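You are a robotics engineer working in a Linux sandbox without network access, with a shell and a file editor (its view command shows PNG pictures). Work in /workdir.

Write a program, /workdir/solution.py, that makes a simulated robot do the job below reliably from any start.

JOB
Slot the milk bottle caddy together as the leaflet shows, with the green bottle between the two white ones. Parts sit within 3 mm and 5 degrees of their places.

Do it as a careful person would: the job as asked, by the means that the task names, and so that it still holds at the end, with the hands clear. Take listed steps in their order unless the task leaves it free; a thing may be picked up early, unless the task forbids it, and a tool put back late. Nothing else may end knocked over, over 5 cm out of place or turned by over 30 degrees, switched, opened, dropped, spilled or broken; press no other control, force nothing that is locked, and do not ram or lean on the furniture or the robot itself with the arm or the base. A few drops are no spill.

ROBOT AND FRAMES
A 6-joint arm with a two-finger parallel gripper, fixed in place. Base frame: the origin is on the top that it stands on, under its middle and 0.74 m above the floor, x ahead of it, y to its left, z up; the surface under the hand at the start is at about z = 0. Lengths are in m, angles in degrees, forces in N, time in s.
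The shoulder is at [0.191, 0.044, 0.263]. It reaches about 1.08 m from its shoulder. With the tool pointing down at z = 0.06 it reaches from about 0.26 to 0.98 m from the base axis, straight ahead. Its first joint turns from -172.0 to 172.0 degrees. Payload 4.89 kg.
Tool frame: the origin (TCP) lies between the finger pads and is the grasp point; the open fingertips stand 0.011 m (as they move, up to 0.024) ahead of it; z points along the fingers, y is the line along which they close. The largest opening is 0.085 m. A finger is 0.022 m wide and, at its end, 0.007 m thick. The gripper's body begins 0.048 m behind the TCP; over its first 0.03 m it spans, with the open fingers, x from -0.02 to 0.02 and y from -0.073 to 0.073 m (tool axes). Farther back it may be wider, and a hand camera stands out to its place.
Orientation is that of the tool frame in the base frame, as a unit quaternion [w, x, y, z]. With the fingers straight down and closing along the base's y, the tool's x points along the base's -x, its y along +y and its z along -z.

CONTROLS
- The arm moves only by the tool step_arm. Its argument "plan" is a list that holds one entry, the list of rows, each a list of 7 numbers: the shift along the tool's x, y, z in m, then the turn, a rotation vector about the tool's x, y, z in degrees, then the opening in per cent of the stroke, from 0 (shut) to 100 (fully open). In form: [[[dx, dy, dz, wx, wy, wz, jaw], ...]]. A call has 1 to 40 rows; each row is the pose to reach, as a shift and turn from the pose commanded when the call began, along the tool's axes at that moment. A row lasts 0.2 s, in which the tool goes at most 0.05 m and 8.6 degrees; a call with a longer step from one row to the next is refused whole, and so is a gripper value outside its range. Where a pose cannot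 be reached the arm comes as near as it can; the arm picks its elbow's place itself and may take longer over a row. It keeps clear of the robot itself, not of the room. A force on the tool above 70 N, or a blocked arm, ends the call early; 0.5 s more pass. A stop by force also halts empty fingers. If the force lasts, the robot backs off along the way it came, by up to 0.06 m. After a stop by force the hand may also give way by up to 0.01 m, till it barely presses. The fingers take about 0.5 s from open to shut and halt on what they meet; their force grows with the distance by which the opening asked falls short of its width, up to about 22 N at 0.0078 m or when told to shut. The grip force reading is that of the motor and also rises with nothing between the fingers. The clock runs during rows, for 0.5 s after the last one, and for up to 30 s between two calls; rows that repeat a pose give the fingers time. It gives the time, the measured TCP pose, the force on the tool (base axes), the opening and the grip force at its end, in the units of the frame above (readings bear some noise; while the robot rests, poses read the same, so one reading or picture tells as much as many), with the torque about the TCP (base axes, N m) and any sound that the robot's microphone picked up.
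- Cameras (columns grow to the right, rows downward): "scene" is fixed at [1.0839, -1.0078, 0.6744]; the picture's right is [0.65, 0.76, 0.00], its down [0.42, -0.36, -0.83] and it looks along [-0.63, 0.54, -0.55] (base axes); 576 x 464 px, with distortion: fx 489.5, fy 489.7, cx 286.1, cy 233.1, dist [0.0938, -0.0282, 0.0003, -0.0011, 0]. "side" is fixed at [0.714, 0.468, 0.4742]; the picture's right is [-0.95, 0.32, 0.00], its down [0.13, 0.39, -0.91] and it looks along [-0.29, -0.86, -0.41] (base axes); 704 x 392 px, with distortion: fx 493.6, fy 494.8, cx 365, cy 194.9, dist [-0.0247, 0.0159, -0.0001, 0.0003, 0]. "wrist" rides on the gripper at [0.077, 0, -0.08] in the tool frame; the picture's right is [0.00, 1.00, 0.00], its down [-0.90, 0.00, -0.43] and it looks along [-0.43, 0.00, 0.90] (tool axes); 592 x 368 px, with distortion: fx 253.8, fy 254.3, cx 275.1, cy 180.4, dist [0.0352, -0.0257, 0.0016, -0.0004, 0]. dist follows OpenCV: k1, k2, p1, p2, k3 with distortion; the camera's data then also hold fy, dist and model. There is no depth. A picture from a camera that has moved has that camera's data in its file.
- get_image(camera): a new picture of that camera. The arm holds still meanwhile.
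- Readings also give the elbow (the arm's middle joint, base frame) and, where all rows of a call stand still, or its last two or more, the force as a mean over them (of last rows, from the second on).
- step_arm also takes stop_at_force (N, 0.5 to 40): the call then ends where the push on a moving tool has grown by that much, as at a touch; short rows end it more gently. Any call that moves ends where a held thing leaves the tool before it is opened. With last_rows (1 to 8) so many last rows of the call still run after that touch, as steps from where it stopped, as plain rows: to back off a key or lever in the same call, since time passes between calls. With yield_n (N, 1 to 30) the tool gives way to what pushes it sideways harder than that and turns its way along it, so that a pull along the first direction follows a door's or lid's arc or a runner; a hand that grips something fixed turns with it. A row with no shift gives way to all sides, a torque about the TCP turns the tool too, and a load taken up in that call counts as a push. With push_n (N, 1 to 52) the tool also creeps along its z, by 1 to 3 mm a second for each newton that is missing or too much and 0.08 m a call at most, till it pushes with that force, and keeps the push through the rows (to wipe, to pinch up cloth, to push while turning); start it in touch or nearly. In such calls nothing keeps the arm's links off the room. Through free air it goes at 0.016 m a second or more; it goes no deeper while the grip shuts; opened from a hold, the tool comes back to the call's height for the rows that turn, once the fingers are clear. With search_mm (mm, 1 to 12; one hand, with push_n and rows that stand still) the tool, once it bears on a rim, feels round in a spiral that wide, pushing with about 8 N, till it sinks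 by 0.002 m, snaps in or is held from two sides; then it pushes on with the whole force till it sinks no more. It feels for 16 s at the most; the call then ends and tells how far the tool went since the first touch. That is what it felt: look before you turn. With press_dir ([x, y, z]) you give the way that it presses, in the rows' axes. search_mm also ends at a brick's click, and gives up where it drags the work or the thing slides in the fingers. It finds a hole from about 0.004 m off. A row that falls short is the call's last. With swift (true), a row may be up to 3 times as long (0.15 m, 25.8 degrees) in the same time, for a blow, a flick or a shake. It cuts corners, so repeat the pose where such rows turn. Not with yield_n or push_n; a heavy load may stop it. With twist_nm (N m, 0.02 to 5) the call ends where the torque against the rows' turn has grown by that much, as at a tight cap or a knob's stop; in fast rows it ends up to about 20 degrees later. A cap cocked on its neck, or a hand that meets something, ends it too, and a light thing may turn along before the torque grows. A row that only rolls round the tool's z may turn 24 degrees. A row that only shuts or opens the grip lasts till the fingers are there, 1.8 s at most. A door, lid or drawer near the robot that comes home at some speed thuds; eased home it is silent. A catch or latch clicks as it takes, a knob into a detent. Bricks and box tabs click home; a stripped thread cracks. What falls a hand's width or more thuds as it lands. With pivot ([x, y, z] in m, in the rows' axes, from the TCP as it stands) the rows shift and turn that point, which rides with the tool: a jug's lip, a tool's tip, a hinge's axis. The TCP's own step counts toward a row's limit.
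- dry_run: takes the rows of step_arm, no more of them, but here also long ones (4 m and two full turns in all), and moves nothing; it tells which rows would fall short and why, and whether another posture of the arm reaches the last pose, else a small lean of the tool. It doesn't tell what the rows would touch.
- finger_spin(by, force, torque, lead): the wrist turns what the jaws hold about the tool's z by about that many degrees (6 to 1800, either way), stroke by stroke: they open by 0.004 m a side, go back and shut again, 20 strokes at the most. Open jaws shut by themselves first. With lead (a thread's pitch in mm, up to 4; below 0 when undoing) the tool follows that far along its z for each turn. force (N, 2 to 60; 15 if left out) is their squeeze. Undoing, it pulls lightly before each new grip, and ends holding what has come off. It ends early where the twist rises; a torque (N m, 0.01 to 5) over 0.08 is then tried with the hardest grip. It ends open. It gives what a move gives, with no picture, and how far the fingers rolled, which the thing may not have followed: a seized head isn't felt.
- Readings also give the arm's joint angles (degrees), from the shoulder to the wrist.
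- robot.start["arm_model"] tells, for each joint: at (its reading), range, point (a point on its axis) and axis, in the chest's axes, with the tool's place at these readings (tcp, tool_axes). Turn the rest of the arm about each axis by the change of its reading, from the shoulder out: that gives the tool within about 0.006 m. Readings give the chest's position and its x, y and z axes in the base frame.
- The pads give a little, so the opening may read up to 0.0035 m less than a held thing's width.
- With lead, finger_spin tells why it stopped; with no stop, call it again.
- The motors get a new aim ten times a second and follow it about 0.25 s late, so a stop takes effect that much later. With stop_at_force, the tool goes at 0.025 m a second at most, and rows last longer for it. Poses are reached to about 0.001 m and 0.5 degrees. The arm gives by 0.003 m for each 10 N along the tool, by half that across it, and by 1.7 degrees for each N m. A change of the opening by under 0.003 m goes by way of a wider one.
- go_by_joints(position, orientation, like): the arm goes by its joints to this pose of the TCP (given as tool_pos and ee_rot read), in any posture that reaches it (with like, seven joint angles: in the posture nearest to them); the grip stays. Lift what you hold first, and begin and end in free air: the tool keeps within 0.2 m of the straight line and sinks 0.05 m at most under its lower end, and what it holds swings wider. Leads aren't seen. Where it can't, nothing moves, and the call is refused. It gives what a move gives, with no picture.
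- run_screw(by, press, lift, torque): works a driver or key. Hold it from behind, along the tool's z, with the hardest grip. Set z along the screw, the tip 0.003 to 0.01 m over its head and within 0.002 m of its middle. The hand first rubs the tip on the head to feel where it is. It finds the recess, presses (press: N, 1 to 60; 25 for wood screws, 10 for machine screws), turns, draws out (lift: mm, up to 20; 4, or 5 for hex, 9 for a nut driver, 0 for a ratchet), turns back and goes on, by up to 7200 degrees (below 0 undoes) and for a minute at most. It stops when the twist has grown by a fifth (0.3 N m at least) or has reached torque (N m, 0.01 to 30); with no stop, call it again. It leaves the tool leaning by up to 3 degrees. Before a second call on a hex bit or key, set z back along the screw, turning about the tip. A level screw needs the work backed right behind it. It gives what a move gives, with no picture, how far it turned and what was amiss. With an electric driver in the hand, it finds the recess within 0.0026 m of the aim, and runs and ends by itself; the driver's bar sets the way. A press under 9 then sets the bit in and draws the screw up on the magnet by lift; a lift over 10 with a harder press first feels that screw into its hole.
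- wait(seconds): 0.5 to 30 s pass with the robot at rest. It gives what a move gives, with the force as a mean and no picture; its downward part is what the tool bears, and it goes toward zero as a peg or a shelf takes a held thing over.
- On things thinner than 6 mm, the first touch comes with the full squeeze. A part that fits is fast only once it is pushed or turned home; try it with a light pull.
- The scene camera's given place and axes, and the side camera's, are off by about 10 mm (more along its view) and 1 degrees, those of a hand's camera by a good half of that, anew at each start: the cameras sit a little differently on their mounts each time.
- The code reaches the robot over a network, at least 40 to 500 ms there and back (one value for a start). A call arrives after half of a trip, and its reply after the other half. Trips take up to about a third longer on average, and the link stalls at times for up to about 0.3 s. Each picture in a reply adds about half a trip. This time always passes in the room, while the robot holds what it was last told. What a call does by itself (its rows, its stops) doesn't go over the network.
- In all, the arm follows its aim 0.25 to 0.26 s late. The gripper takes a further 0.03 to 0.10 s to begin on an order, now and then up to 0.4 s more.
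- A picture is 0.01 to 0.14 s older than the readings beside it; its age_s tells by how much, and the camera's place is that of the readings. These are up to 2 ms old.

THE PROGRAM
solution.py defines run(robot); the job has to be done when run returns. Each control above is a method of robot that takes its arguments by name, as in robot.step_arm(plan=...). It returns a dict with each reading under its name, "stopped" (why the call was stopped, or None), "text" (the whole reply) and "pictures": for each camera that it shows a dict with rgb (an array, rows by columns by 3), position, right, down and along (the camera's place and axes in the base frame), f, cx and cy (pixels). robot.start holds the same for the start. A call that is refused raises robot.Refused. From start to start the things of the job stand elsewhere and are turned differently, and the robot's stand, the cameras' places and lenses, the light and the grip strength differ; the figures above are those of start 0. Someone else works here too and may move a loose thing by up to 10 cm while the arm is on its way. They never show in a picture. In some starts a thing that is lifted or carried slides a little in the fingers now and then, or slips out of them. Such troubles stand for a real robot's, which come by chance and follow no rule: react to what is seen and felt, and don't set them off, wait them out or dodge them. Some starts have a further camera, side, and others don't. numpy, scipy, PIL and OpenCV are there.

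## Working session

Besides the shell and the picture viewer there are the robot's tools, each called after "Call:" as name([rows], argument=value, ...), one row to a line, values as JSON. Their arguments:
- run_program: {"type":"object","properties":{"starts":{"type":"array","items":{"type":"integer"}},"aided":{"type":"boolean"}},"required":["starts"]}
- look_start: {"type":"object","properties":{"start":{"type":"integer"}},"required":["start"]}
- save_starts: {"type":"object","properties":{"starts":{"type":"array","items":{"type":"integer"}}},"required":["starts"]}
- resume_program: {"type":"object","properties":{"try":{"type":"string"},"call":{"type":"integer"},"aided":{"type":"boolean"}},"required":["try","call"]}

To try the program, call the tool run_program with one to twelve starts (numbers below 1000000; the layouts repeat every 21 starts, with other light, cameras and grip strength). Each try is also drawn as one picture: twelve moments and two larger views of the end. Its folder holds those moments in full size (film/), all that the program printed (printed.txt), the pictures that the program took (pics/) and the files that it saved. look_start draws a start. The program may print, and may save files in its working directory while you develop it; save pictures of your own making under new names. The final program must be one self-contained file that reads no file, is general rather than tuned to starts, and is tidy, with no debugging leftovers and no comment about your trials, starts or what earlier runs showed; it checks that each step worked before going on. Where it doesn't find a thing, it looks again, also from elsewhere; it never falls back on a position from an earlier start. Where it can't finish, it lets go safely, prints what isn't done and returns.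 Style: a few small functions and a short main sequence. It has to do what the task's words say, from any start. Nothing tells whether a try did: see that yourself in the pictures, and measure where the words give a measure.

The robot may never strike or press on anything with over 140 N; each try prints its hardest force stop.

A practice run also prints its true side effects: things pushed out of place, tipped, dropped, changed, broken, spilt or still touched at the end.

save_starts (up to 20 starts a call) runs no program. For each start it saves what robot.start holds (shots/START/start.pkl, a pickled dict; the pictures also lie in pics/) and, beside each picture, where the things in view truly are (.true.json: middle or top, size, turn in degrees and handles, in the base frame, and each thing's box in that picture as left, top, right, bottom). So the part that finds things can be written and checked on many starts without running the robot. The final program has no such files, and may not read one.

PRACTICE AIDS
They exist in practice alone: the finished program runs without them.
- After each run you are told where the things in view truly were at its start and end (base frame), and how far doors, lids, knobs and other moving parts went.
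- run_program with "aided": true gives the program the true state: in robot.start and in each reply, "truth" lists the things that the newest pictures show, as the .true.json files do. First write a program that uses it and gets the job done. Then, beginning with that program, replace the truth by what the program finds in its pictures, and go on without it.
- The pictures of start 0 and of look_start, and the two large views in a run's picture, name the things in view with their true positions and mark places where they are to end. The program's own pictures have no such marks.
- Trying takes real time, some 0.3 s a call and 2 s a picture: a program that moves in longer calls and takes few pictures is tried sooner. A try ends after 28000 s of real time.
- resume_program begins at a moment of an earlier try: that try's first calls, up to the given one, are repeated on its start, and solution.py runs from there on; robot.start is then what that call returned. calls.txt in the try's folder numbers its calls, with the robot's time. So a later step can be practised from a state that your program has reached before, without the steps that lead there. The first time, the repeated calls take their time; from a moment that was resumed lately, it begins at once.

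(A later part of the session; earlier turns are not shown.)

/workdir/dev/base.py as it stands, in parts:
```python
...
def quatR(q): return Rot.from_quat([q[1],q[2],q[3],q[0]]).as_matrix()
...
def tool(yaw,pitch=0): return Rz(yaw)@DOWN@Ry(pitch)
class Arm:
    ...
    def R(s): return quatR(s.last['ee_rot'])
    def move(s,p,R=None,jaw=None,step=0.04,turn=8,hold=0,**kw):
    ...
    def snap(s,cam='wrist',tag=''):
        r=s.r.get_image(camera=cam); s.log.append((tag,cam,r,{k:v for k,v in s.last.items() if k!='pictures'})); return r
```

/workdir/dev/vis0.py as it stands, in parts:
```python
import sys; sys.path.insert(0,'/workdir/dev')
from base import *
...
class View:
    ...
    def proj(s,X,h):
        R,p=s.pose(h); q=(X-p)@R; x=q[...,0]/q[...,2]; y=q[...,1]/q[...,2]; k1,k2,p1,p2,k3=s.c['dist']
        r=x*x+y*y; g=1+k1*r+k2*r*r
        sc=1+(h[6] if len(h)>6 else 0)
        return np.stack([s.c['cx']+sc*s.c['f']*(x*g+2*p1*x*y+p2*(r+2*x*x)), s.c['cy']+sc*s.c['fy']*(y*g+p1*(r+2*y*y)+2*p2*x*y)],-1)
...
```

```bash
cd /workdir; cat > /tmp/ortho.py <<'E'
import sys; sys.path.insert(0,'/workdir/dev')
from vis0 import *
L=pickle.load(open('runs/003_start7/log.pkl','rb'))
V=[View(r['pictures']['wrist']) for tag,cam,r,last in L]
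x=np.load('/tmp/x7.npy'); h=x[5:]
def ortho(vs,o,ex,ey,xr,yr,k=8,gain=1.6,grid=10):
    a=np.arange(xr[0]*k,xr[1]*k)/k; b=np.arange(yr[1]*k,yr[0]*k,-1)/k
    X=o+1e-3*(a[None,:,None]*ex+b[:,None,None]*ey)
    im=np.mean([cv2.remap(v.rgb,*v.proj(X,h).astype(np.float32).transpose(2,0,1),cv2.INTER_CUBIC) for v in vs],0)
    im=np.clip(im*gain,0,255).astype(np.uint8)[...,::-1].copy(); g=im.copy()
    for t in range(-200,200,grid):
        if xr[0]<=t<xr[1]: cv2.line(g,(int((t-xr[0])*k),0),(int((t-xr[0])*k),5000),(255,255,0),1); cv2.putText(im,str(t),(int((t-xr[0])*k)+2,12),0,.45,(0,0,255),1)
        if yr[0]<=t<yr[1]: cv2.line(g,(0,int((yr[1]-t)*k)),(5000,int((yr[1]-t)*k)),(255,255,0),1); cv2.putText(im,str(t),(2,int((yr[1]-t)*k)-2),0,.45,(0,0,255),1)
    return cv2.addWeighted(im,.7,g,.3,0)
def d(a): a=np.radians(a); return np.array([np.cos(a),np.sin(a),0])
if __name__=='__main__':
    yaw=np.degrees(x[2])
    A=ortho([V[2]],np.r_[x[:2],x[3]],d(yaw),d(yaw+90),(-10,130),(-55,55))
    B=ortho([V[13]],np.array([0.344,-0.659,0.0151])-d(186)*0.073,d(96),d(186),(-55,55),(-10,155))
    H=np.zeros((B.shape[0],A.shape[1],3),np.uint8); H[:A.shape[0]]=A
    cv2.imwrite('/tmp/a.png',np.hstack([H,B]))
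E
python3 /tmp/ortho.py
```

```text
(no output)
```

View /tmp/a.png

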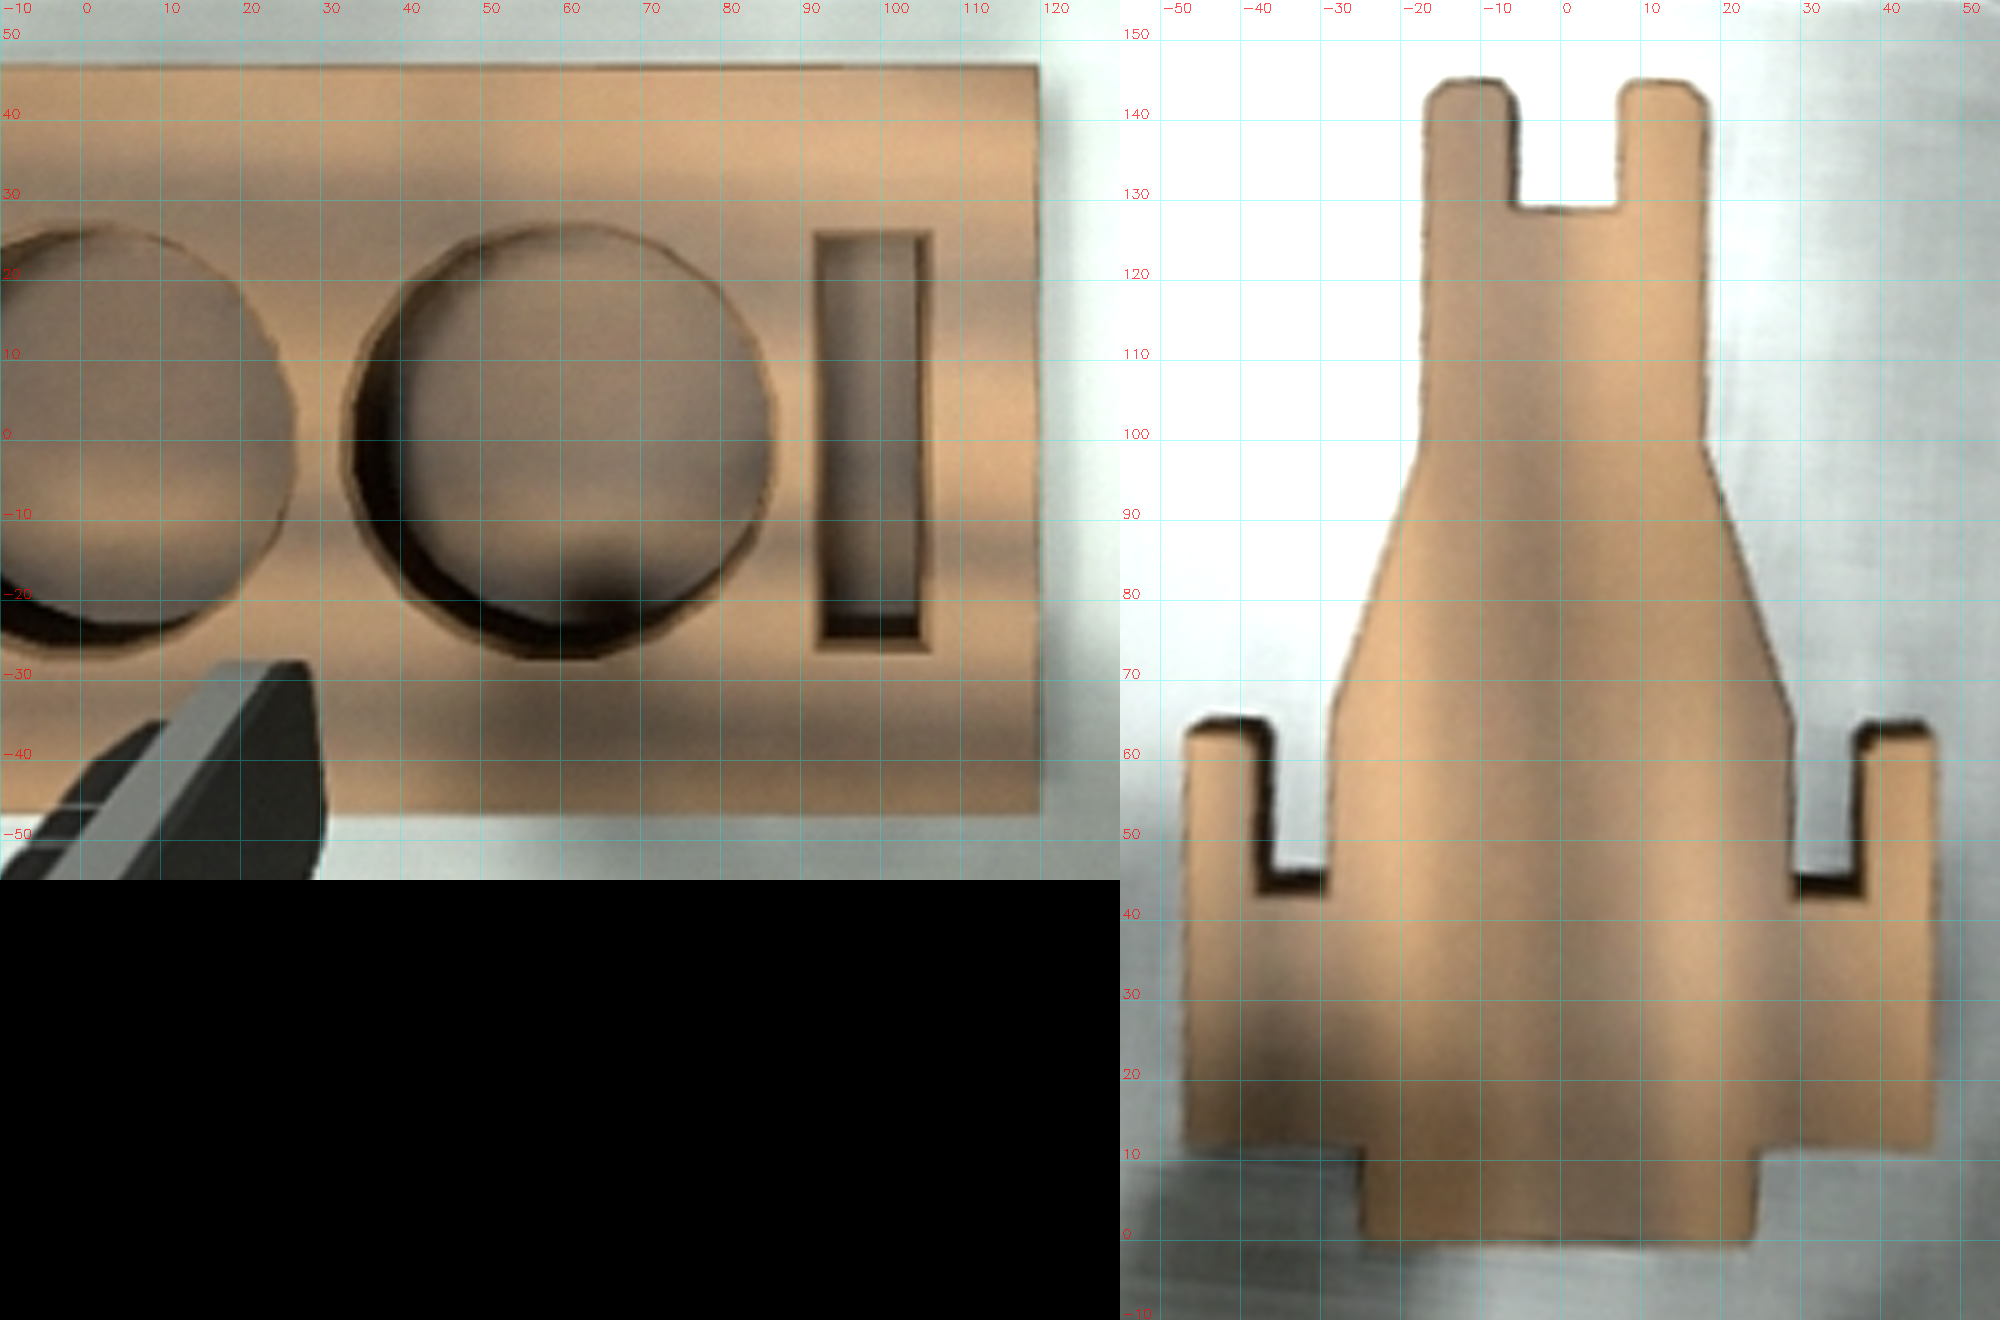

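```bash
cd /workdir; cat > /tmp/o2.py <<'E'
import sys; sys.path.insert(0,'/tmp')
from ortho import *
Z=np.array([0,0,1.])
A=ortho([V[28]],np.array([0.398,-0.002,0.0031])-d(175+90)*0.004,-d(175),Z,(10,130),(-10,50),gain=3)
B=ortho([V[24]],np.array([0.393,-0.062,0.0031])+d(175+90)*0.004,-d(175),Z,(10,130),(-10,50))
C=ortho([V[22]],np.array([0.387,-0.129,0.0031])+d(175+90)*0.006,-d(175),Z,(10,130),(-10,35))
D=ortho([V[0]],np.array([0.387,-0.129,0.0031])+d(175+90)*0.006,-d(175),Z,(-130,-10),(-10,35))
E=ortho([V[25]],np.array([0.387,-0.129,0.0251]),-d(175),d(85),(10,130),(-15,85),gain=1.2)
F=ortho([V[17]],np.array([0.514,-0.792,0.0031]),d(90),Z,(-60,60),(-10,125),gain=2)
l=np.vstack([A,B,C,D]); r=np.vstack([E,F]); n=max(len(l),len(r))
pad=lambda a:np.vstack([a,np.zeros((n-len(a),)+a.shape[1:],np.uint8)])
cv2.imwrite('/tmp/a.png',np.hstack([pad(l),pad(r)]))
E
python3 /tmp/o2.py
```

```text
(no output)
```

View /tmp/a.png

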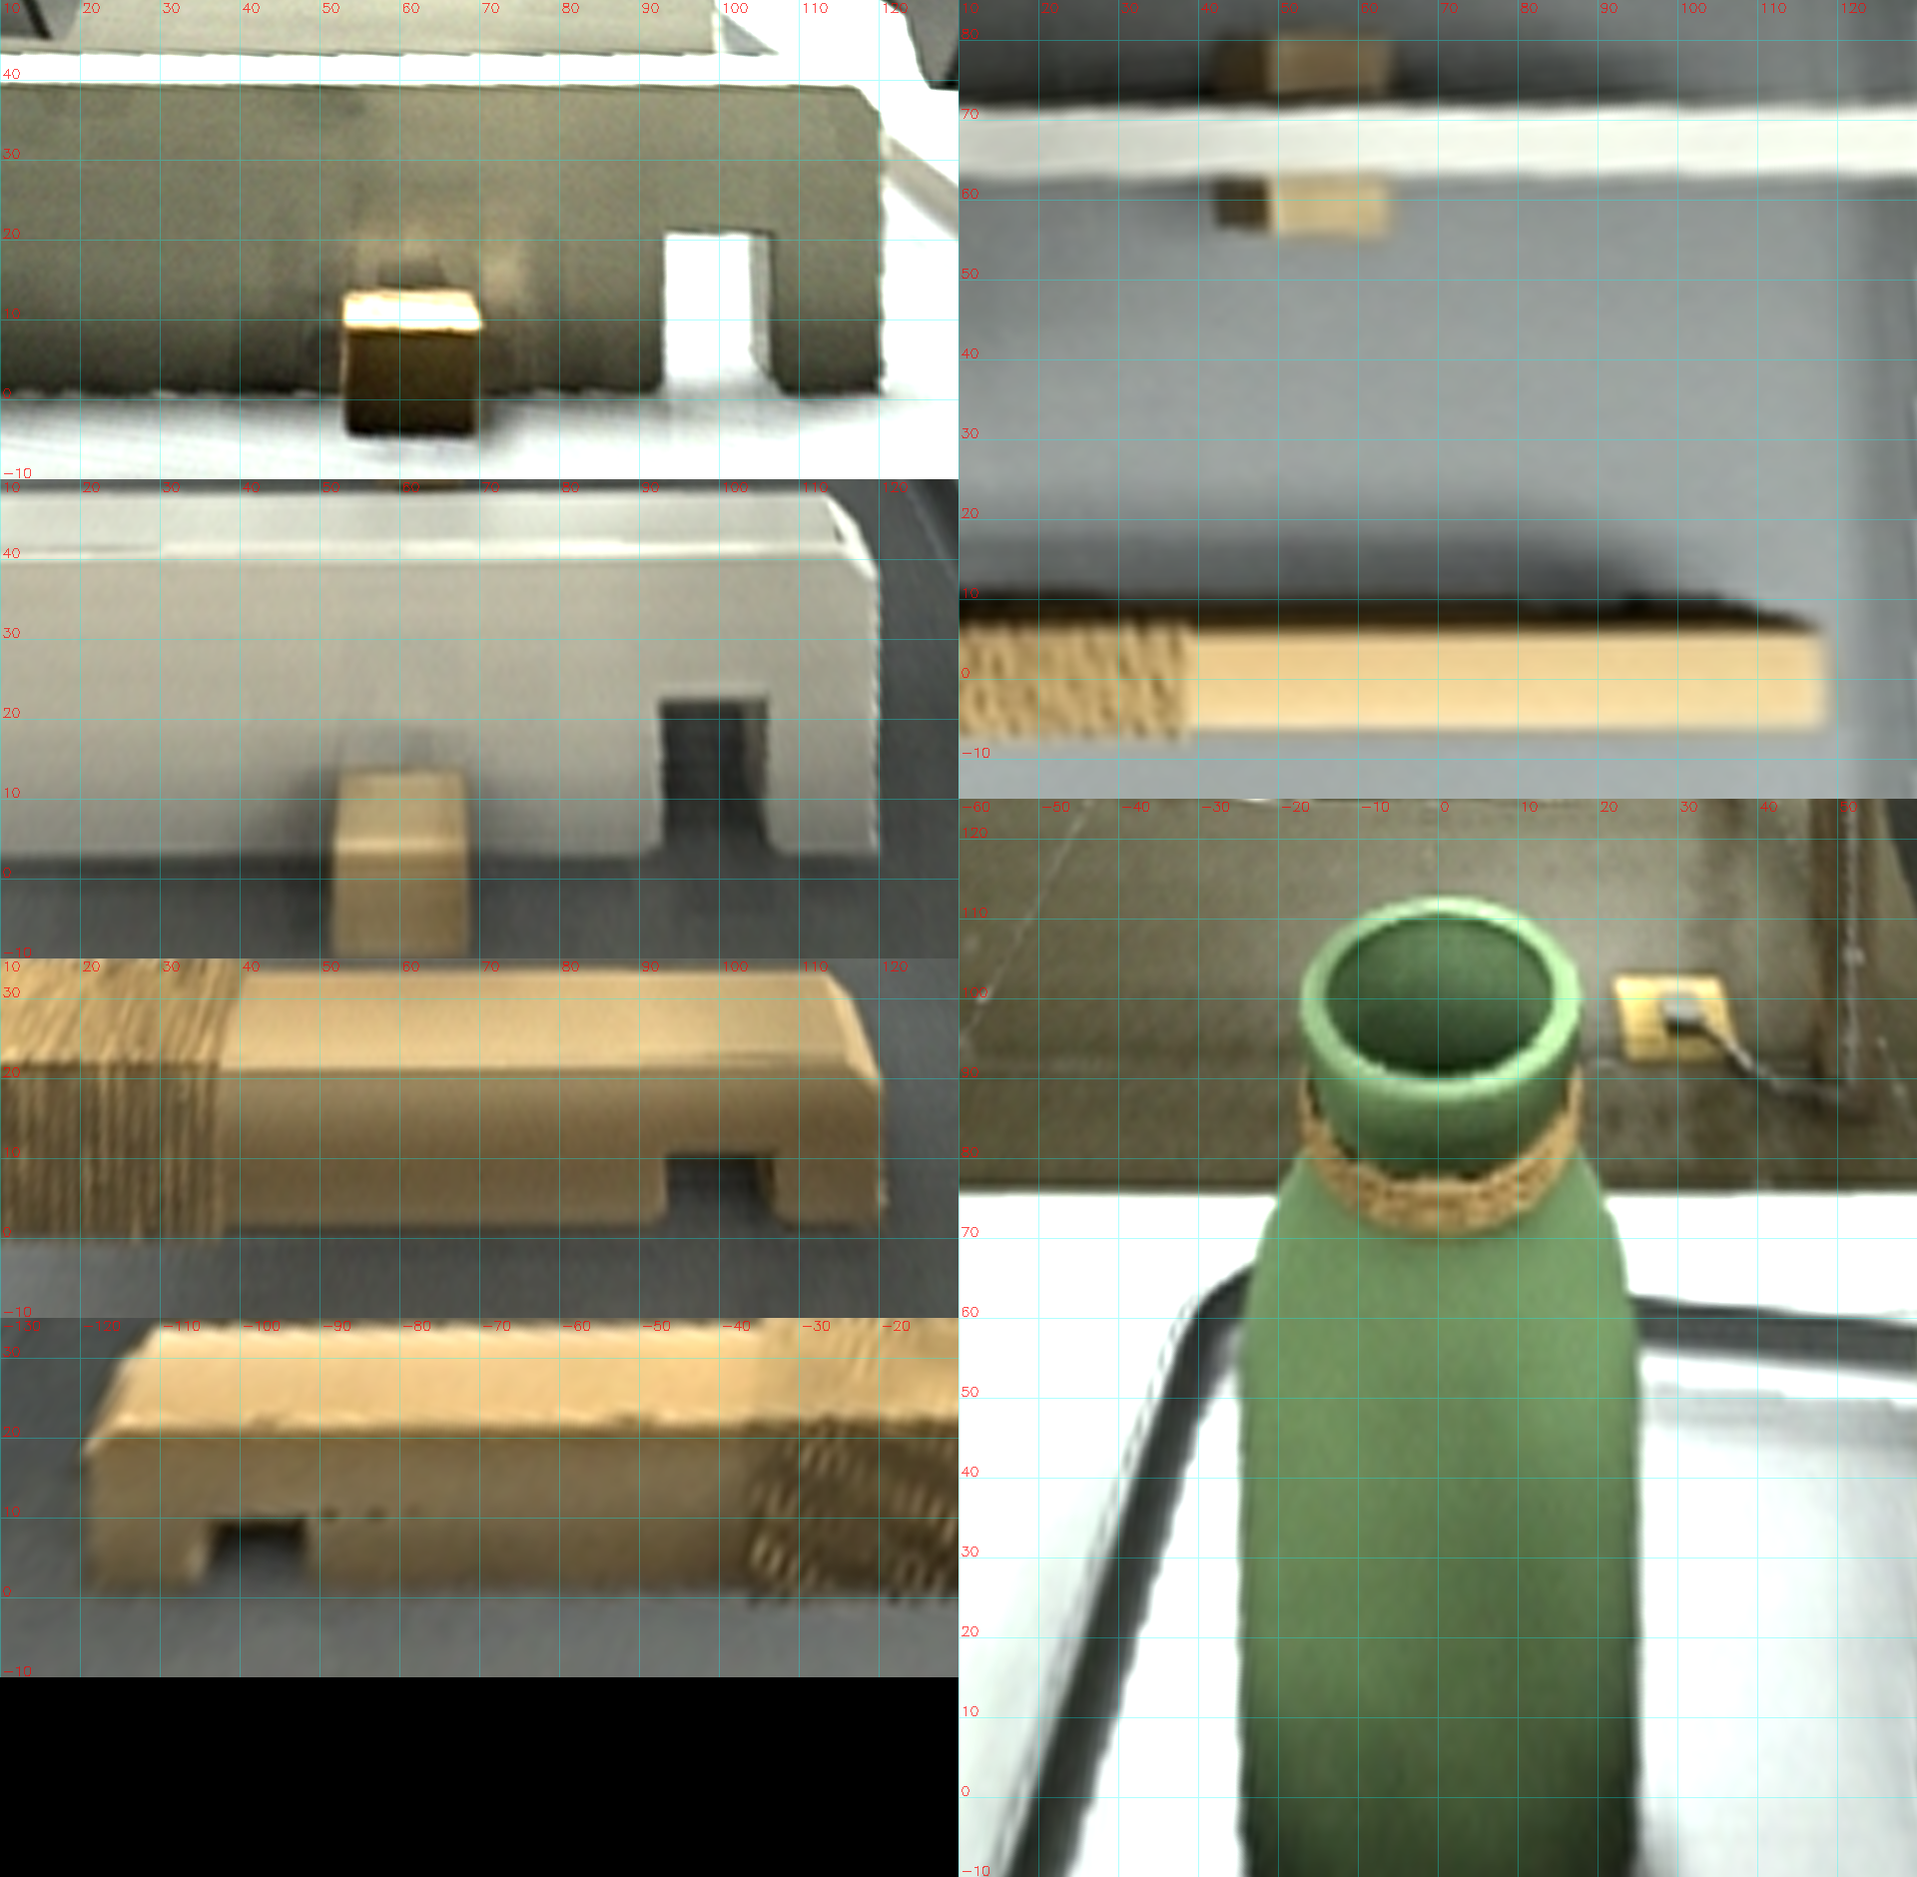

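```bash
cd /workdir; cat dev/base.py > solution.py; cat >> solution.py <<'E'
np.set_printoptions(precision=2,suppress=True,linewidth=200)
def run(robot):
    a=Arm(robot)
    P=np.array([0.38,-0.42,0.15]); R=tool(30,0)
    def show(tag,P,R):
        print(tag,a.last['t'],(a.p-P)*1000,Rot.from_matrix(a.R@R.T).as_rotvec(degrees=True),a.last['ft_force'],a.last['joint angles'])
    a.move(P,R); show('first',P,R)
    for i in range(3):
        a.last=robot.step_arm(plan=[[[0,0,0,0,0,0,100]]]); show('null',P,R)
    for i in range(2):
        a.last=robot.wait(seconds=1); show('wait',P,R)
    for i in range(5):
        a.move(P,R); show('corr',P,R)
    for ax in range(3):
      for sg in (1,-1):
        for i in range(4):
            row=[0,0,0,0,0,0,100]; row[ax]=0.0005*sg
            a.last=robot.step_arm(plan=[[row]]); show(f'ax{ax} {sg}',P,R)
    for sg in (1,-1):
        for i in range(4):
            row=[0,0,0,0,0,0.2*sg,100]
            a.last=robot.step_arm(plan=[[row]]); show(f'rz {sg}',P,R)
    for k in range(2):
      for sg in (1,-1):
        for i in range(3):
            row=[0,0,0.01*sg,0,0,0,100]
            a.last=robot.step_arm(plan=[[row]]); show(f'z10 {sg}',P,R)
    for i in range(3):
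        a.last=robot.step_arm(plan=[[[0,0,0.01,0,0,0,100]]],stop_at_force=5); show(f'z10 force',P,R)
    print(a.last['text'])
    a.move(P,R); show('back',P,R)
    for j in (100,70,45,20,10,0):
        a.move(P,R,jaw=j,hold=4); print(j,a.last['finger_gap'],a.last['grasp_force']); a.snap(tag=f'jaw{j}')
    print(robot.dry_run(plan=[[[0,0,0.05,0,0,0,100],[0.9,0,0,0,0,0,100]]]))
    a.move([0.4,-0.3,0.2],tool(90,0),jaw=100); a.snap('scene'); a.snap('side')
    a.move([0.4,-0.3,0.2],tool(0,0)); a.snap('scene'); a.snap('side')
    pickle.dump(a.log,open('log.pkl','wb'))
E
```

```text
(no output)
```

Call:
run_program(starts=[7])

```text
start 7: the program ran to its end; ended at 96 s after 78 calls; force stops 0; side effects: none; picture: runs/004_start7/film.png
truly, at the start (base frame, m): caddy floor middle [0.364, -0.418, 0.009], turned 74.0 degrees; caddy end board middle [0.357, -0.786, 0.01], turned 96.0 degrees; caddy side rail middle [0.393, -0.062, 0.024], turned 175.0 degrees; caddy end board middle [0.344, -0.659, 0.01], turned 96.0 degrees; caddy side rail middle [0.398, -0.002, 0.024], turned 175.0 degrees; caddy handle middle [0.387, -0.129, 0.015], turned 175.0 degrees; white milk bottle middle [0.511, -0.616, 0.054], turned -53.0 degrees; green milk bottle middle [0.514, -0.792, 0.054], turned -174.0 degrees; white milk bottle middle [0.506, -0.708, 0.054], turned -174.0 degrees; caddy leaflet middle [0.049, -0.447, 0.133], turned 81.0 degrees; caddy rail tray middle [0.394, -0.042, 0.009], turned 85.0 degrees
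truly, at the end (base frame, m): caddy floor middle [0.364, -0.418, 0.009], turned 74.0 degrees; caddy end board middle [0.357, -0.786, 0.01], turned 96.0 degrees; caddy side rail middle [0.393, -0.062, 0.024], turned 175.0 degrees; caddy end board middle [0.344, -0.659, 0.01], turned 96.0 degrees; caddy side rail middle [0.398, -0.002, 0.024], turned 175.0 degrees; caddy handle middle [0.387, -0.129, 0.015], turned 175.0 degrees; white milk bottle middle [0.511, -0.616, 0.054], turned -53.0 degrees; green milk bottle middle [0.514, -0.792, 0.054], turned -174.0 degrees; white milk bottle middle [0.506, -0.708, 0.054], turned -174.0 degrees; caddy rail tray middle [0.394, -0.042, 0.009], turned 85.0 degrees; caddy leaflet middle [0.049, -0.447, 0.133], turned 81.0 degrees
 90.0, -97.5]
z10 1 55.5 [  0.3  -0.1 -30.9] [-0.33 -0.09  0.02] [-0.1, -0.6, -0.2] [-67.3, 21.4, 0.0, 118.1, 139.9, 90.0, -97.3]
z10 -1 56.8 [ -0.4  -0.3 -21.3] [-0.33 -0.09  0.02] [0.2, 0.1, 0.9] [-67.5, 20.3, 0.0, 117.8, 138.5, 90.0, -97.5]
z10 -1 57.9 [ -0.4  -0.1 -11.1] [-0.33 -0.09  0.02] [0.0, 0.1, -0.9] [-67.4, 19.1, 0.0, 117.4, 136.9, 90.0, -97.5]
z10 -1 59.1 [-0.6 -0.1 -0.6] [-0.33 -0.09  0.02] [0.2, 0.2, 1.8] [-67.5, 18.0, 0.0, 116.9, 135.2, 90.0, -97.5]
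z10 1 60.2 [ -0.4  -0.5 -10.3] [-0.33 -0.09  0.02] [-0.6, -0.6, 0.4] [-67.4, 19.1, 0.0, 117.3, 136.7, 90.0, -97.5]
z10 1 61.4 [ -0.3   1.  -20.9] [-0.33 -0.09  0.02] [0.4, -0.7, 0.4] [-67.4, 20.1, 0.0, 117.9, 138.4, 90.0, -97.4]
z10 1 62.5 [ -0.6   0.7 -31.4] [-0.33 -0.09  0.02] [0.3, 0.6, 0.4] [-67.4, 21.3, 0.0, 118.3, 140.0, 90.0, -97.4]
z10 -1 63.7 [ -1.4   0.2 -20.2] [-0.44 -0.12  0.02] [0.2, -0.5, -0.9] [-67.5, 20.0, 0.0, 117.9, 138.4, 90.0, -97.6]
z10 -1 64.8 [ -1.3   0.2 -10. ] [-0.44 -0.12  0.02] [-0.3, 0.0, -0.5] [-67.5, 18.9, 0.0, 117.5, 136.8, 90.0, -97.5]
z10 -1 66.0 [-1.3  0.5 -0.7] [-0.44 -0.12  0.02] [-0.4, 0.6, -1.0] [-67.5, 17.9, 0.0, 117.1, 135.3, 90.0, -97.5]
z10 force 67.3 [ -1.7  -1.1 -10.7] [-0.33 -0.09  0.02] [0.3, -0.5, -0.1] [-67.6, 19.1, 0.0, 117.3, 136.8, 90.0, -97.6]
z10 force 68.7 [ -2.3  -0.1 -20.9] [-0.33 -0.09  0.02] [-0.2, 0.7, 0.1] [-67.6, 20.1, 0.0, 117.9, 138.4, 90.0, -97.7]
z10 force 70.0 [ -1.3   0.  -30.7] [-0.33 -0.09  0.02] [-1.0, 0.1, 0.0] [-67.5, 21.3, 0.0, 118.3, 139.9, 90.0, -97.5]
t: 70.0
tool_pos: [0.3787, -0.42, 0.1193]
ee_rot: [0.0, -0.259, 0.966, -0.003]
ft_force: [-1.0, 0.1, 0.0]
wrist_torque: [0.0, 0.0, 0.0]
finger_gap: 0.085
grasp_force: 0.1
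joint angles: [-67.5, 21.3, 0.0, 118.3, 139.9, 90.0, -97.5]
elbow: [0.1229, -0.1396, 0.6561]
joints allow a turn about the tool's z of: [270.0, -70.0]
chest position: [0.0001, -0.0002, 0.2632]
chest axes: [[1.0, 0.0, 0.0], [0.0, 1.0, 0.0], [0.0, 0.0, 1.0]]
back 71.2 [ 0.7 -0.1  0.2] [0.08 0.14 0.02] [-0.5, 0.1, -0.1] [-67.3, 18.1, 0.0, 116.4, 134.5, 90.1, -97.3]
100 0.085 0.1
70 0.0598 0.1
45 0.0381 0.0
20 0.0173 0.0
10 0.0083 0.1
0 0.0002 15.7
{'stopped': None, 'text': 'would fall short: row 2 (row 2: joint 3 at its end (1 is at the shoulder); short by 0.077 m and 0.0 degrees; no clear posture reaches the last pose from here)', 'would fall short': 'row 2 (row 2: joint 3 at its end (1 is at the shoulder); short by 0.077 m and 0.0 degrees; no clear posture reaches the last pose from here)', 'pictures': {}}
```

```bash
cd /workdir; head -50 runs/004_start7/printed.txt; ls runs/004_start7/pics/*png; python3 - <<'E'
import cv2,glob,numpy as np
f=sorted(glob.glob('runs/004_start7/pics/*png'))
w=[cv2.imread(x) for x in f if 'wrist' in x][1:]
top=np.vstack([np.hstack(w[:3]),np.hstack(w[3:6])])
s=[cv2.imread(x) for x in f if 'scene' in x][1:]+[cv2.imread(x) for x in f if 'side' in x][1:]
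row=np.hstack([cv2.resize(np.clip(x[:220,c:c+222]*1.8,0,255).astype(np.uint8),None,fx=2,fy=2,interpolation=cv2.INTER_CUBIC) for x,c in zip(s,(220,220,250,250))])
cv2.imwrite('/tmp/a.png',np.vstack([top,row]))
E
```

```text
first 1.6 [ 1.5  0.7 -1.1] [0.27 0.31 0.13] [0.0, -0.5, -0.2] [-67.2, 18.3, 0.0, 116.3, 134.2, 90.2, -97.3]
null 2.8 [ 1.6  1.  -0.8] [0.08 0.14 0.02] [0.2, 0.1, -0.3] [-67.2, 18.2, 0.0, 116.5, 134.5, 90.1, -97.2]
null 3.9 [ 1.6  1.  -0.8] [0.08 0.14 0.02] [0.1, 0.6, -0.5] [-67.2, 18.2, 0.0, 116.5, 134.5, 90.1, -97.2]
null 5.1 [ 1.6  1.  -0.8] [0.08 0.14 0.02] [-0.3, 0.3, 0.0] [-67.2, 18.2, 0.0, 116.5, 134.5, 90.1, -97.2]
wait 7.1 [ 1.6  1.  -0.8] [0.08 0.14 0.02] [-0.2, 0.1, 0.2] [-67.2, 18.2, 0.0, 116.5, 134.5, 90.1, -97.2]
wait 9.0 [ 1.6  1.  -0.8] [0.08 0.14 0.02] [-0.3, -0.2, -0.1] [-67.2, 18.2, 0.0, 116.5, 134.5, 90.1, -97.2]
corr 10.1 [-1.1 -0.7  0.7] [0.08 0.14 0.02] [-0.6, 0.2, -0.6] [-67.5, 18.0, 0.0, 116.4, 134.3, 90.1, -97.5]
corr 11.2 [-0.2  0.   0.5] [-0.33 -0.09  0.02] [0.0, 0.0, 0.0] [-67.4, 17.9, 0.0, 116.8, 135.1, 90.0, -97.4]
corr 12.4 [ 0.7  0.4 -0.6] [ 0.31 -0.27  0.02] [0.2, 0.1, -0.1] [-67.5, 18.1, 0.0, 116.5, 134.4, 89.6, -97.5]
corr 13.6 [-0.3  0.   0.7] [0.08 0.14 0.02] [0.1, -0.4, -0.6] [-67.4, 18.0, 0.0, 116.4, 134.3, 90.1, -97.4]
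corr 14.7 [-0.3  0.  -0.5] [-0.44 -0.12  0.02] [1.1, 0.2, -0.7] [-67.4, 18.0, 0.0, 116.9, 135.2, 90.0, -97.4]
ax0 1 15.8 [-0.7 -0.2 -0.1] [-0.44 -0.12  0.02] [-0.4, 0.3, -0.8] [-67.5, 17.9, 0.0, 116.9, 135.1, 90.0, -97.5]
ax0 1 17.0 [-0.7 -0.1 -0.1] [-0.44 -0.12  0.02] [-0.6, -0.5, 0.6] [-67.5, 17.9, 0.0, 116.9, 135.2, 90.0, -97.5]
ax0 1 18.1 [-1.5 -0.8 -0.1] [-0.44 -0.12  0.02] [0.1, 0.5, -0.2] [-67.6, 17.9, 0.0, 116.9, 135.2, 90.0, -97.6]
ax0 1 19.3 [-2.5 -1.2 -0.3] [-0.44 -0.12  0.02] [0.1, 0.7, -0.1] [-67.7, 17.9, 0.0, 116.9, 135.2, 90.0, -97.7]
ax0 -1 20.4 [-1.6 -0.9 -0.2] [-0.44 -0.12  0.02] [0.4, 0.3, -1.2] [-67.6, 17.9, 0.0, 116.9, 135.2, 90.0, -97.6]
ax0 -1 21.6 [-1.6 -0.9 -0.2] [-0.44 -0.12  0.02] [-0.3, -0.4, 0.4] [-67.6, 17.9, 0.0, 116.9, 135.2, 90.0, -97.6]
ax0 -1 22.8 [-0.3 -1.  -0.1] [-0.44 -0.12  0.02] [0.7, 1.5, -0.7] [-67.5, 18.0, 0.0, 116.7, 135.1, 90.0, -97.5]
ax0 -1 23.9 [ 0.  -0.2 -0.3] [-0.44 -0.12  0.02] [0.1, 0.0, 0.1] [-67.4, 17.9, 0.0, 116.9, 135.2, 90.0, -97.4]
ax1 1 25.1 [-0.1 -0.2 -0.4] [-0.44 -0.12  0.02] [0.5, 0.2, 0.4] [-67.4, 18.0, 0.0, 116.8, 135.2, 90.0, -97.4]
ax1 1 26.2 [-1.5  0.3 -0.3] [-0.44 -0.12  0.02] [-0.1, 0.8, 0.2] [-67.5, 17.8, 0.0, 117.0, 135.3, 90.0, -97.6]
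ax1 1 27.4 [-1.5  0.4 -0.4] [-0.44 -0.12  0.02] [-0.4, 0.4, 0.5] [-67.5, 17.9, 0.0, 117.0, 135.3, 90.0, -97.6]
ax1 1 28.6 [-2.1  1.1 -0.3] [-0.44 -0.12  0.02] [0.0, 1.0, -0.4] [-67.6, 17.7, 0.0, 117.2, 135.3, 90.0, -97.6]
ax1 -1 29.7 [-0.8  0.9 -0.4] [-0.33 -0.09  0.02] [0.0, 0.5, -0.2] [-67.4, 17.9, 0.0, 117.0, 135.2, 90.0, -97.4]
ax1 -1 30.9 [-1.2  0.9 -0.3] [-0.44 -0.12  0.02] [-0.2, -0.3, -0.7] [-67.5, 17.8, 0.0, 117.1, 135.3, 90.0, -97.5]
ax1 -1 32.0 [-1.3  0.9 -0.3] [-0.44 -0.12  0.02] [0.2, -0.4, 0.7] [-67.5, 17.8, 0.0, 117.1, 135.3, 90.0, -97.5]
ax1 -1 33.1 [-0.6 -0.1 -0.5] [-0.44 -0.12  0.02] [0.3, 0.0, 0.7] [-67.5, 18.0, 0.0, 116.9, 135.2, 90.0, -97.5]
ax2 1 34.3 [-0.6 -0.1 -0.4] [-0.44 -0.12  0.02] [-0.3, 0.7, 0.3] [-67.5, 17.9, 0.0, 116.9, 135.2, 90.0, -97.5]
ax2 1 35.5 [-0.6 -0.3 -1.5] [-0.44 -0.12  0.02] [-0.6, -0.1, -0.4] [-67.5, 18.1, 0.0, 116.9, 135.4, 90.0, -97.5]
ax2 1 36.7 [-0.6 -0.2 -1.5] [-0.44 -0.12  0.02] [0.2, 0.1, 0.5] [-67.5, 18.1, 0.0, 116.9, 135.4, 90.0, -97.5]
ax2 1 37.9 [-0.6 -0.2 -2.5] [-0.44 -0.12  0.02] [0.2, 0.1, 0.1] [-67.5, 18.2, 0.0, 117.0, 135.6, 90.0, -97.5]
ax2 -1 39.0 [-0.6 -0.1 -2.5] [-0.44 -0.12  0.02] [0.9, 0.5, 0.5] [-67.5, 18.2, 0.0, 117.0, 135.5, 90.0, -97.5]
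ax2 -1 40.3 [-0.7 -0.1 -1.4] [-0.44 -0.12  0.02] [-0.8, 0.1, 0.9] [-67.5, 18.1, 0.0, 117.0, 135.4, 90.0, -97.5]
ax2 -1 41.4 [-0.5  0.2 -0.5] [-0.44 -0.12  0.02] [-0.6, 0.0, 1.5] [-67.5, 18.0, 0.0, 116.9, 135.2, 90.0, -97.5]
ax2 -1 42.6 [-0.4  0.1 -0.5] [-0.44 -0.12  0.02] [-0.7, -0.6, 0.6] [-67.5, 18.0, 0.0, 116.9, 135.2, 90.0, -97.5]
rz 1 43.7 [-0.4  0.1 -0.5] [-0.44 -0.12  0.02] [0.8, 0.3, -0.3] [-67.5, 18.0, 0.0, 116.9, 135.2, 90.0, -97.5]
rz 1 45.0 [-0.4  0.1 -0.5] [-0.44 -0.12 -0.45] [-0.1, -0.7, -0.1] [-67.5, 18.0, 0.0, 116.9, 135.2, 90.0, -97.0]
rz 1 46.2 [-0.4  0.1 -0.5] [-0.44 -0.12 -0.45] [0.0, 1.4, -0.5] [-67.5, 18.0, 0.0, 116.9, 135.2, 90.0, -97.0]
rz 1 47.3 [ 0.2  0.4 -0.6] [-0.44 -0.12 -0.93] [0.5, -0.4, 0.2] [-67.3, 18.0, 0.0, 116.9, 135.2, 90.0, -96.4]
rz -1 48.6 [ 0.2  0.4 -0.6] [-0.44 -0.12 -0.45] [0.4, -1.1, 1.3] [-67.4, 18.0, 0.0, 116.9, 135.2, 90.0, -96.9]
rz -1 49.8 [-0.6  0.  -0.9] [-0.44 -0.12 -0.45] [0.7, -0.5, -0.4] [-67.5, 18.0, 0.0, 116.9, 135.3, 90.0, -97.0]
rz -1 50.9 [ 0.3  0.4 -0.9] [-0.44 -0.12 -0.45] [-0.3, 0.6, -0.4] [-67.3, 18.0, 0.0, 116.9, 135.3, 90.0, -96.9]
rz -1 52.1 [ 0.3  0.4 -1. ] [-0.44 -0.12  0.02] [-0.7, 0.1, -0.7] [-67.4, 18.0, 0.0, 116.9, 135.3, 90.0, -97.4]
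z10 1 53.2 [ -0.7  -0.5 -11.3] [-0.33 -0.09  0.02] [0.1, 0.6, -0.2] [-67.5, 19.2, 0.0, 117.3, 136.8, 90.0, -97.5]
z10 1 54.4 [ -0.8   0.4 -20.9] [-0.33 -0.09  0.02] [0.0, 0.3, -0.3] [-67.5, 20.1, 0.0, 117.9, 138.4, 90.0, -97.5]
z10 1 55.5 [  0.3  -0.1 -30.9] [-0.33 -0.09  0.02] [-0.1, -0.6, -0.2] [-67.3, 21.4, 0.0, 118.1, 139.9, 90.0, -97.3]
z10 -1 56.8 [ -0.4  -0.3 -21.3] [-0.33 -0.09  0.02] [0.2, 0.1, 0.9] [-67.5, 20.3, 0.0, 117.8, 138.5, 90.0, -97.5]
z10 -1 57.9 [ -0.4  -0.1 -11.1] [-0.33 -0.09  0.02] [0.0, 0.1, -0.9] [-67.4, 19.1, 0.0, 117.4, 136.9, 90.0, -97.5]
z10 -1 59.1 [-0.6 -0.1 -0.6] [-0.33 -0.09  0.02] [0.2, 0.2, 1.8] [-67.5, 18.0, 0.0, 116.9, 135.2, 90.0, -97.5]
z10 1 60.2 [ -0.4  -0.5 -10.3] [-0.33 -0.09  0.02] [-0.6, -0.6, 0.4] [-67.4, 19.1, 0.0, 117.3, 136.7, 90.0, -97.5]
runs/004_start7/pics/000_scene.png
runs/004_start7/pics/000_side.png
runs/004_start7/pics/000_wrist.png
runs/004_start7/pics/073_wrist.png
runs/004_start7/pics/076_wrist.png
runs/004_start7/pics/078_wrist.png
runs/004_start7/pics/081_wrist.png
runs/004_start7/pics/083_wrist.png
runs/004_start7/pics/085_wrist.png
runs/004_start7/pics/089_scene.png
runs/004_start7/pics/090_side.png
runs/004_start7/pics/092_scene.png
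runs/004_start7/pics/093_side.png
```

View /tmp/a.png

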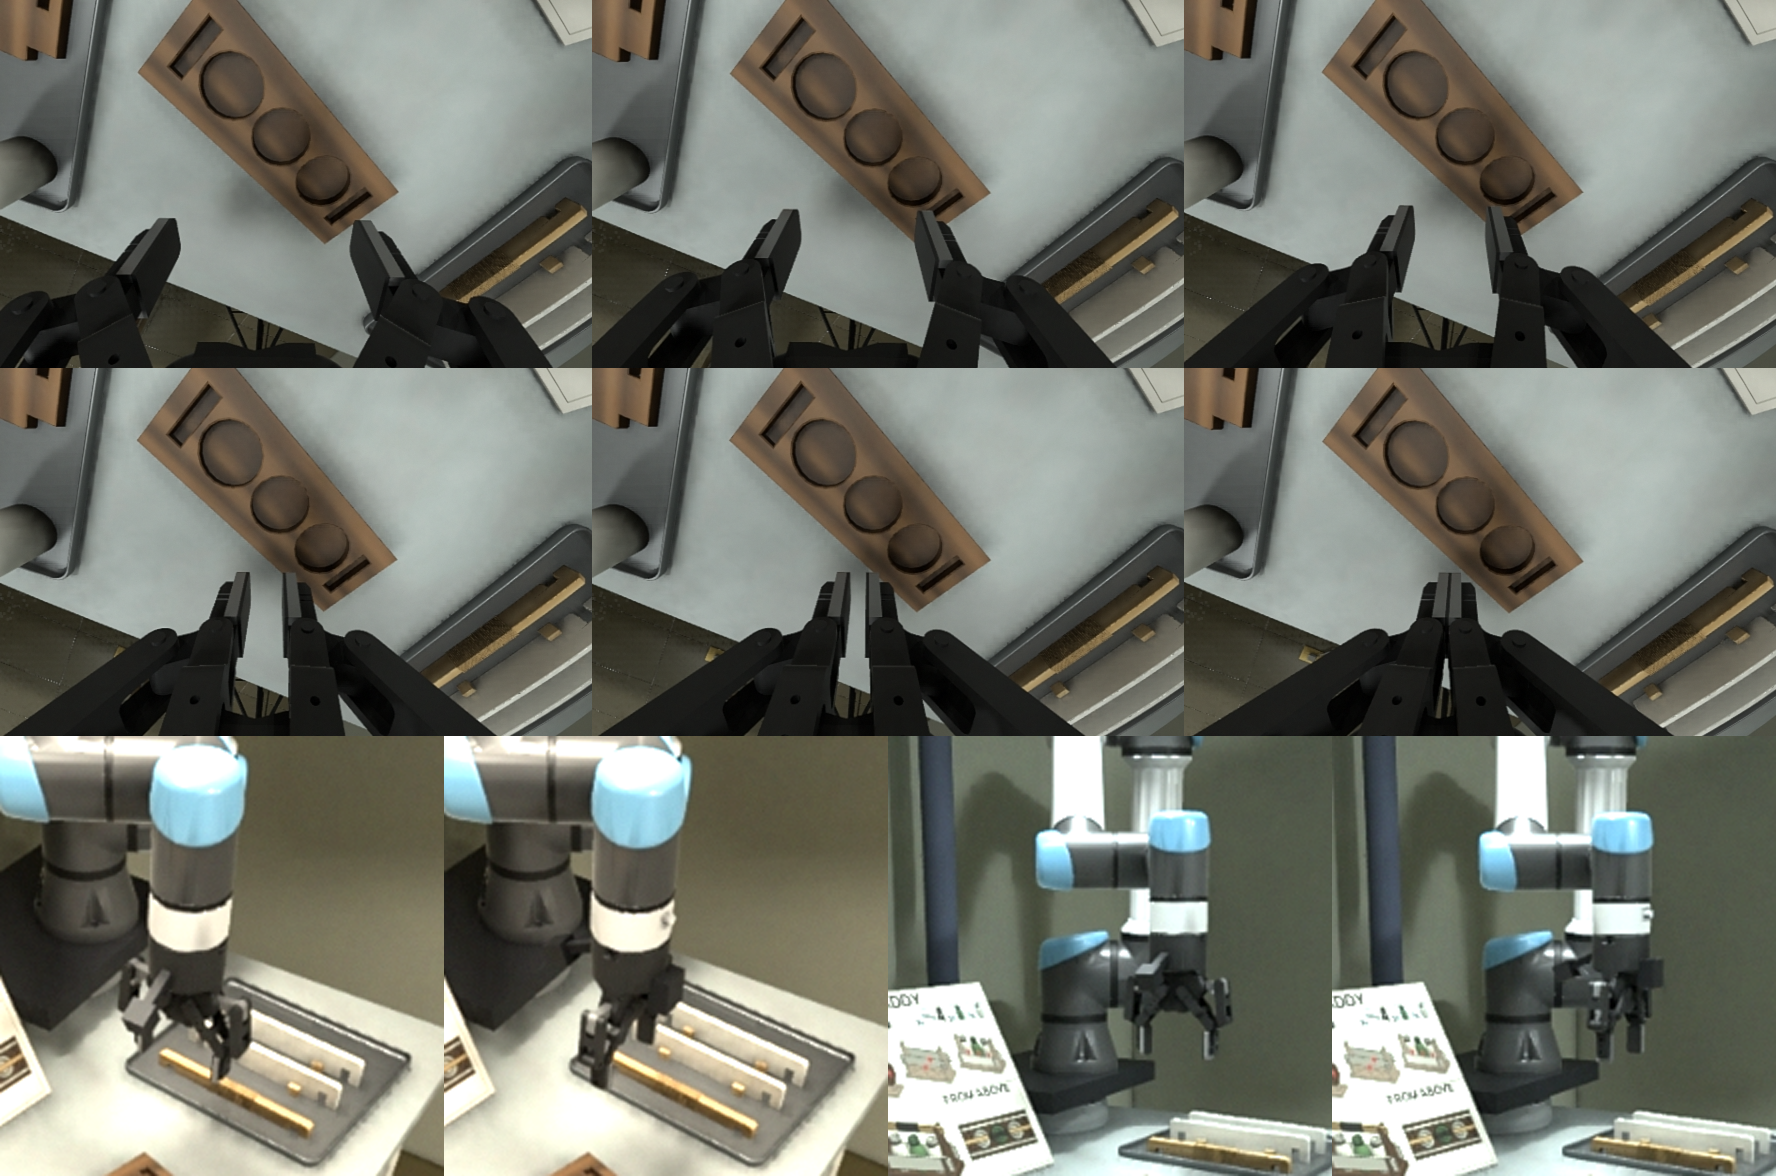

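```bash
cd /workdir; cat dev/base.py > solution.py; cat >> solution.py <<'E'
def run(robot):
    a=Arm(robot)
    a.move([0.5,-0.3,0.3]); 
    a.move([0.58,0.08,0.2],tool(-18.6,0),hold=2); a.snap('side')
    a.move([0.58,0.08,0.2],tool(71.4,0),hold=2); a.snap('side')
    a.move([0.58,0.08,0.2],tool(71.4,0),jaw=42,hold=4); a.snap('side')
    a.move([0.58,0.08,0.2],tool(161.4,0),hold=2); a.snap('side')
    pickle.dump(a.log,open('log.pkl','wb'))
E
```

```text
(no output)
```

Call:
run_program(starts=[0])

```text
start 0: the program ran to its end; ended at 16 s after 9 calls; force stops 0; side effects: none; picture: runs/005_start0/film.png
truly, at the start (base frame, m): caddy floor middle [0.384, -0.414, 0.009], turned -154.0 degrees; caddy end board middle [0.348, -0.824, 0.01], turned 97.0 degrees; caddy side rail middle [0.394, -0.074, 0.024], turned -178.0 degrees; caddy end board middle [0.333, -0.697, 0.01], turned 97.0 degrees; caddy side rail middle [0.397, -0.015, 0.024], turned -178.0 degrees; caddy handle middle [0.386, -0.137, 0.015], turned -180.0 degrees; white milk bottle middle [0.485, -0.657, 0.054], turned -173.0 degrees; green milk bottle middle [0.507, -0.839, 0.054], turned 164.0 degrees; white milk bottle middle [0.495, -0.742, 0.054], turned -173.0 degrees; caddy leaflet middle [0.176, -0.439, 0.143], turned 98.0 degrees; caddy board tray middle [0.403, -0.757, 0.007], turned 98.0 degrees
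truly, at the end (base frame, m): caddy floor middle [0.384, -0.414, 0.009], turned -154.0 degrees; caddy end board middle [0.348, -0.824, 0.01], turned 97.0 degrees; caddy side rail middle [0.394, -0.074, 0.024], turned -178.0 degrees; caddy end board middle [0.333, -0.697, 0.01], turned 97.0 degrees; caddy side rail middle [0.397, -0.015, 0.024], turned -178.0 degrees; caddy handle middle [0.386, -0.137, 0.015], turned -180.0 degrees; white milk bottle middle [0.485, -0.657, 0.054], turned -173.0 degrees; green milk bottle middle [0.507, -0.839, 0.054], turned 164.0 degrees; white milk bottle middle [0.495, -0.742, 0.054], turned -173.0 degrees; caddy rail tray middle [0.405, -0.055, 0.009], turned 92.0 degrees
```

```bash
cd /workdir; cat > /tmp/o3.py <<'E'
import sys; sys.path.insert(0,'/tmp')
import ortho as O
from ortho import *
O.h=np.zeros(6)
L=pickle.load(open('runs/005_start0/log.pkl','rb'))
ims=[]
for i,(tag,cam,r,last) in enumerate(L):
    v=View(r['pictures']['side']); R=quatR(last['ee_rot'])
    ims.append(ortho([v],np.array(last['tool_pos']),R[:,0] if i in(0,3) else R[:,1],-R[:,2],(-120,120),(-40,200),k=3.5,gain=3,grid=20))
cv2.imwrite('/tmp/a.png',np.vstack([np.hstack(ims[:2]),np.hstack(ims[2:])]))
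E
python3 /tmp/o3.py
```

```text
(no output)
```

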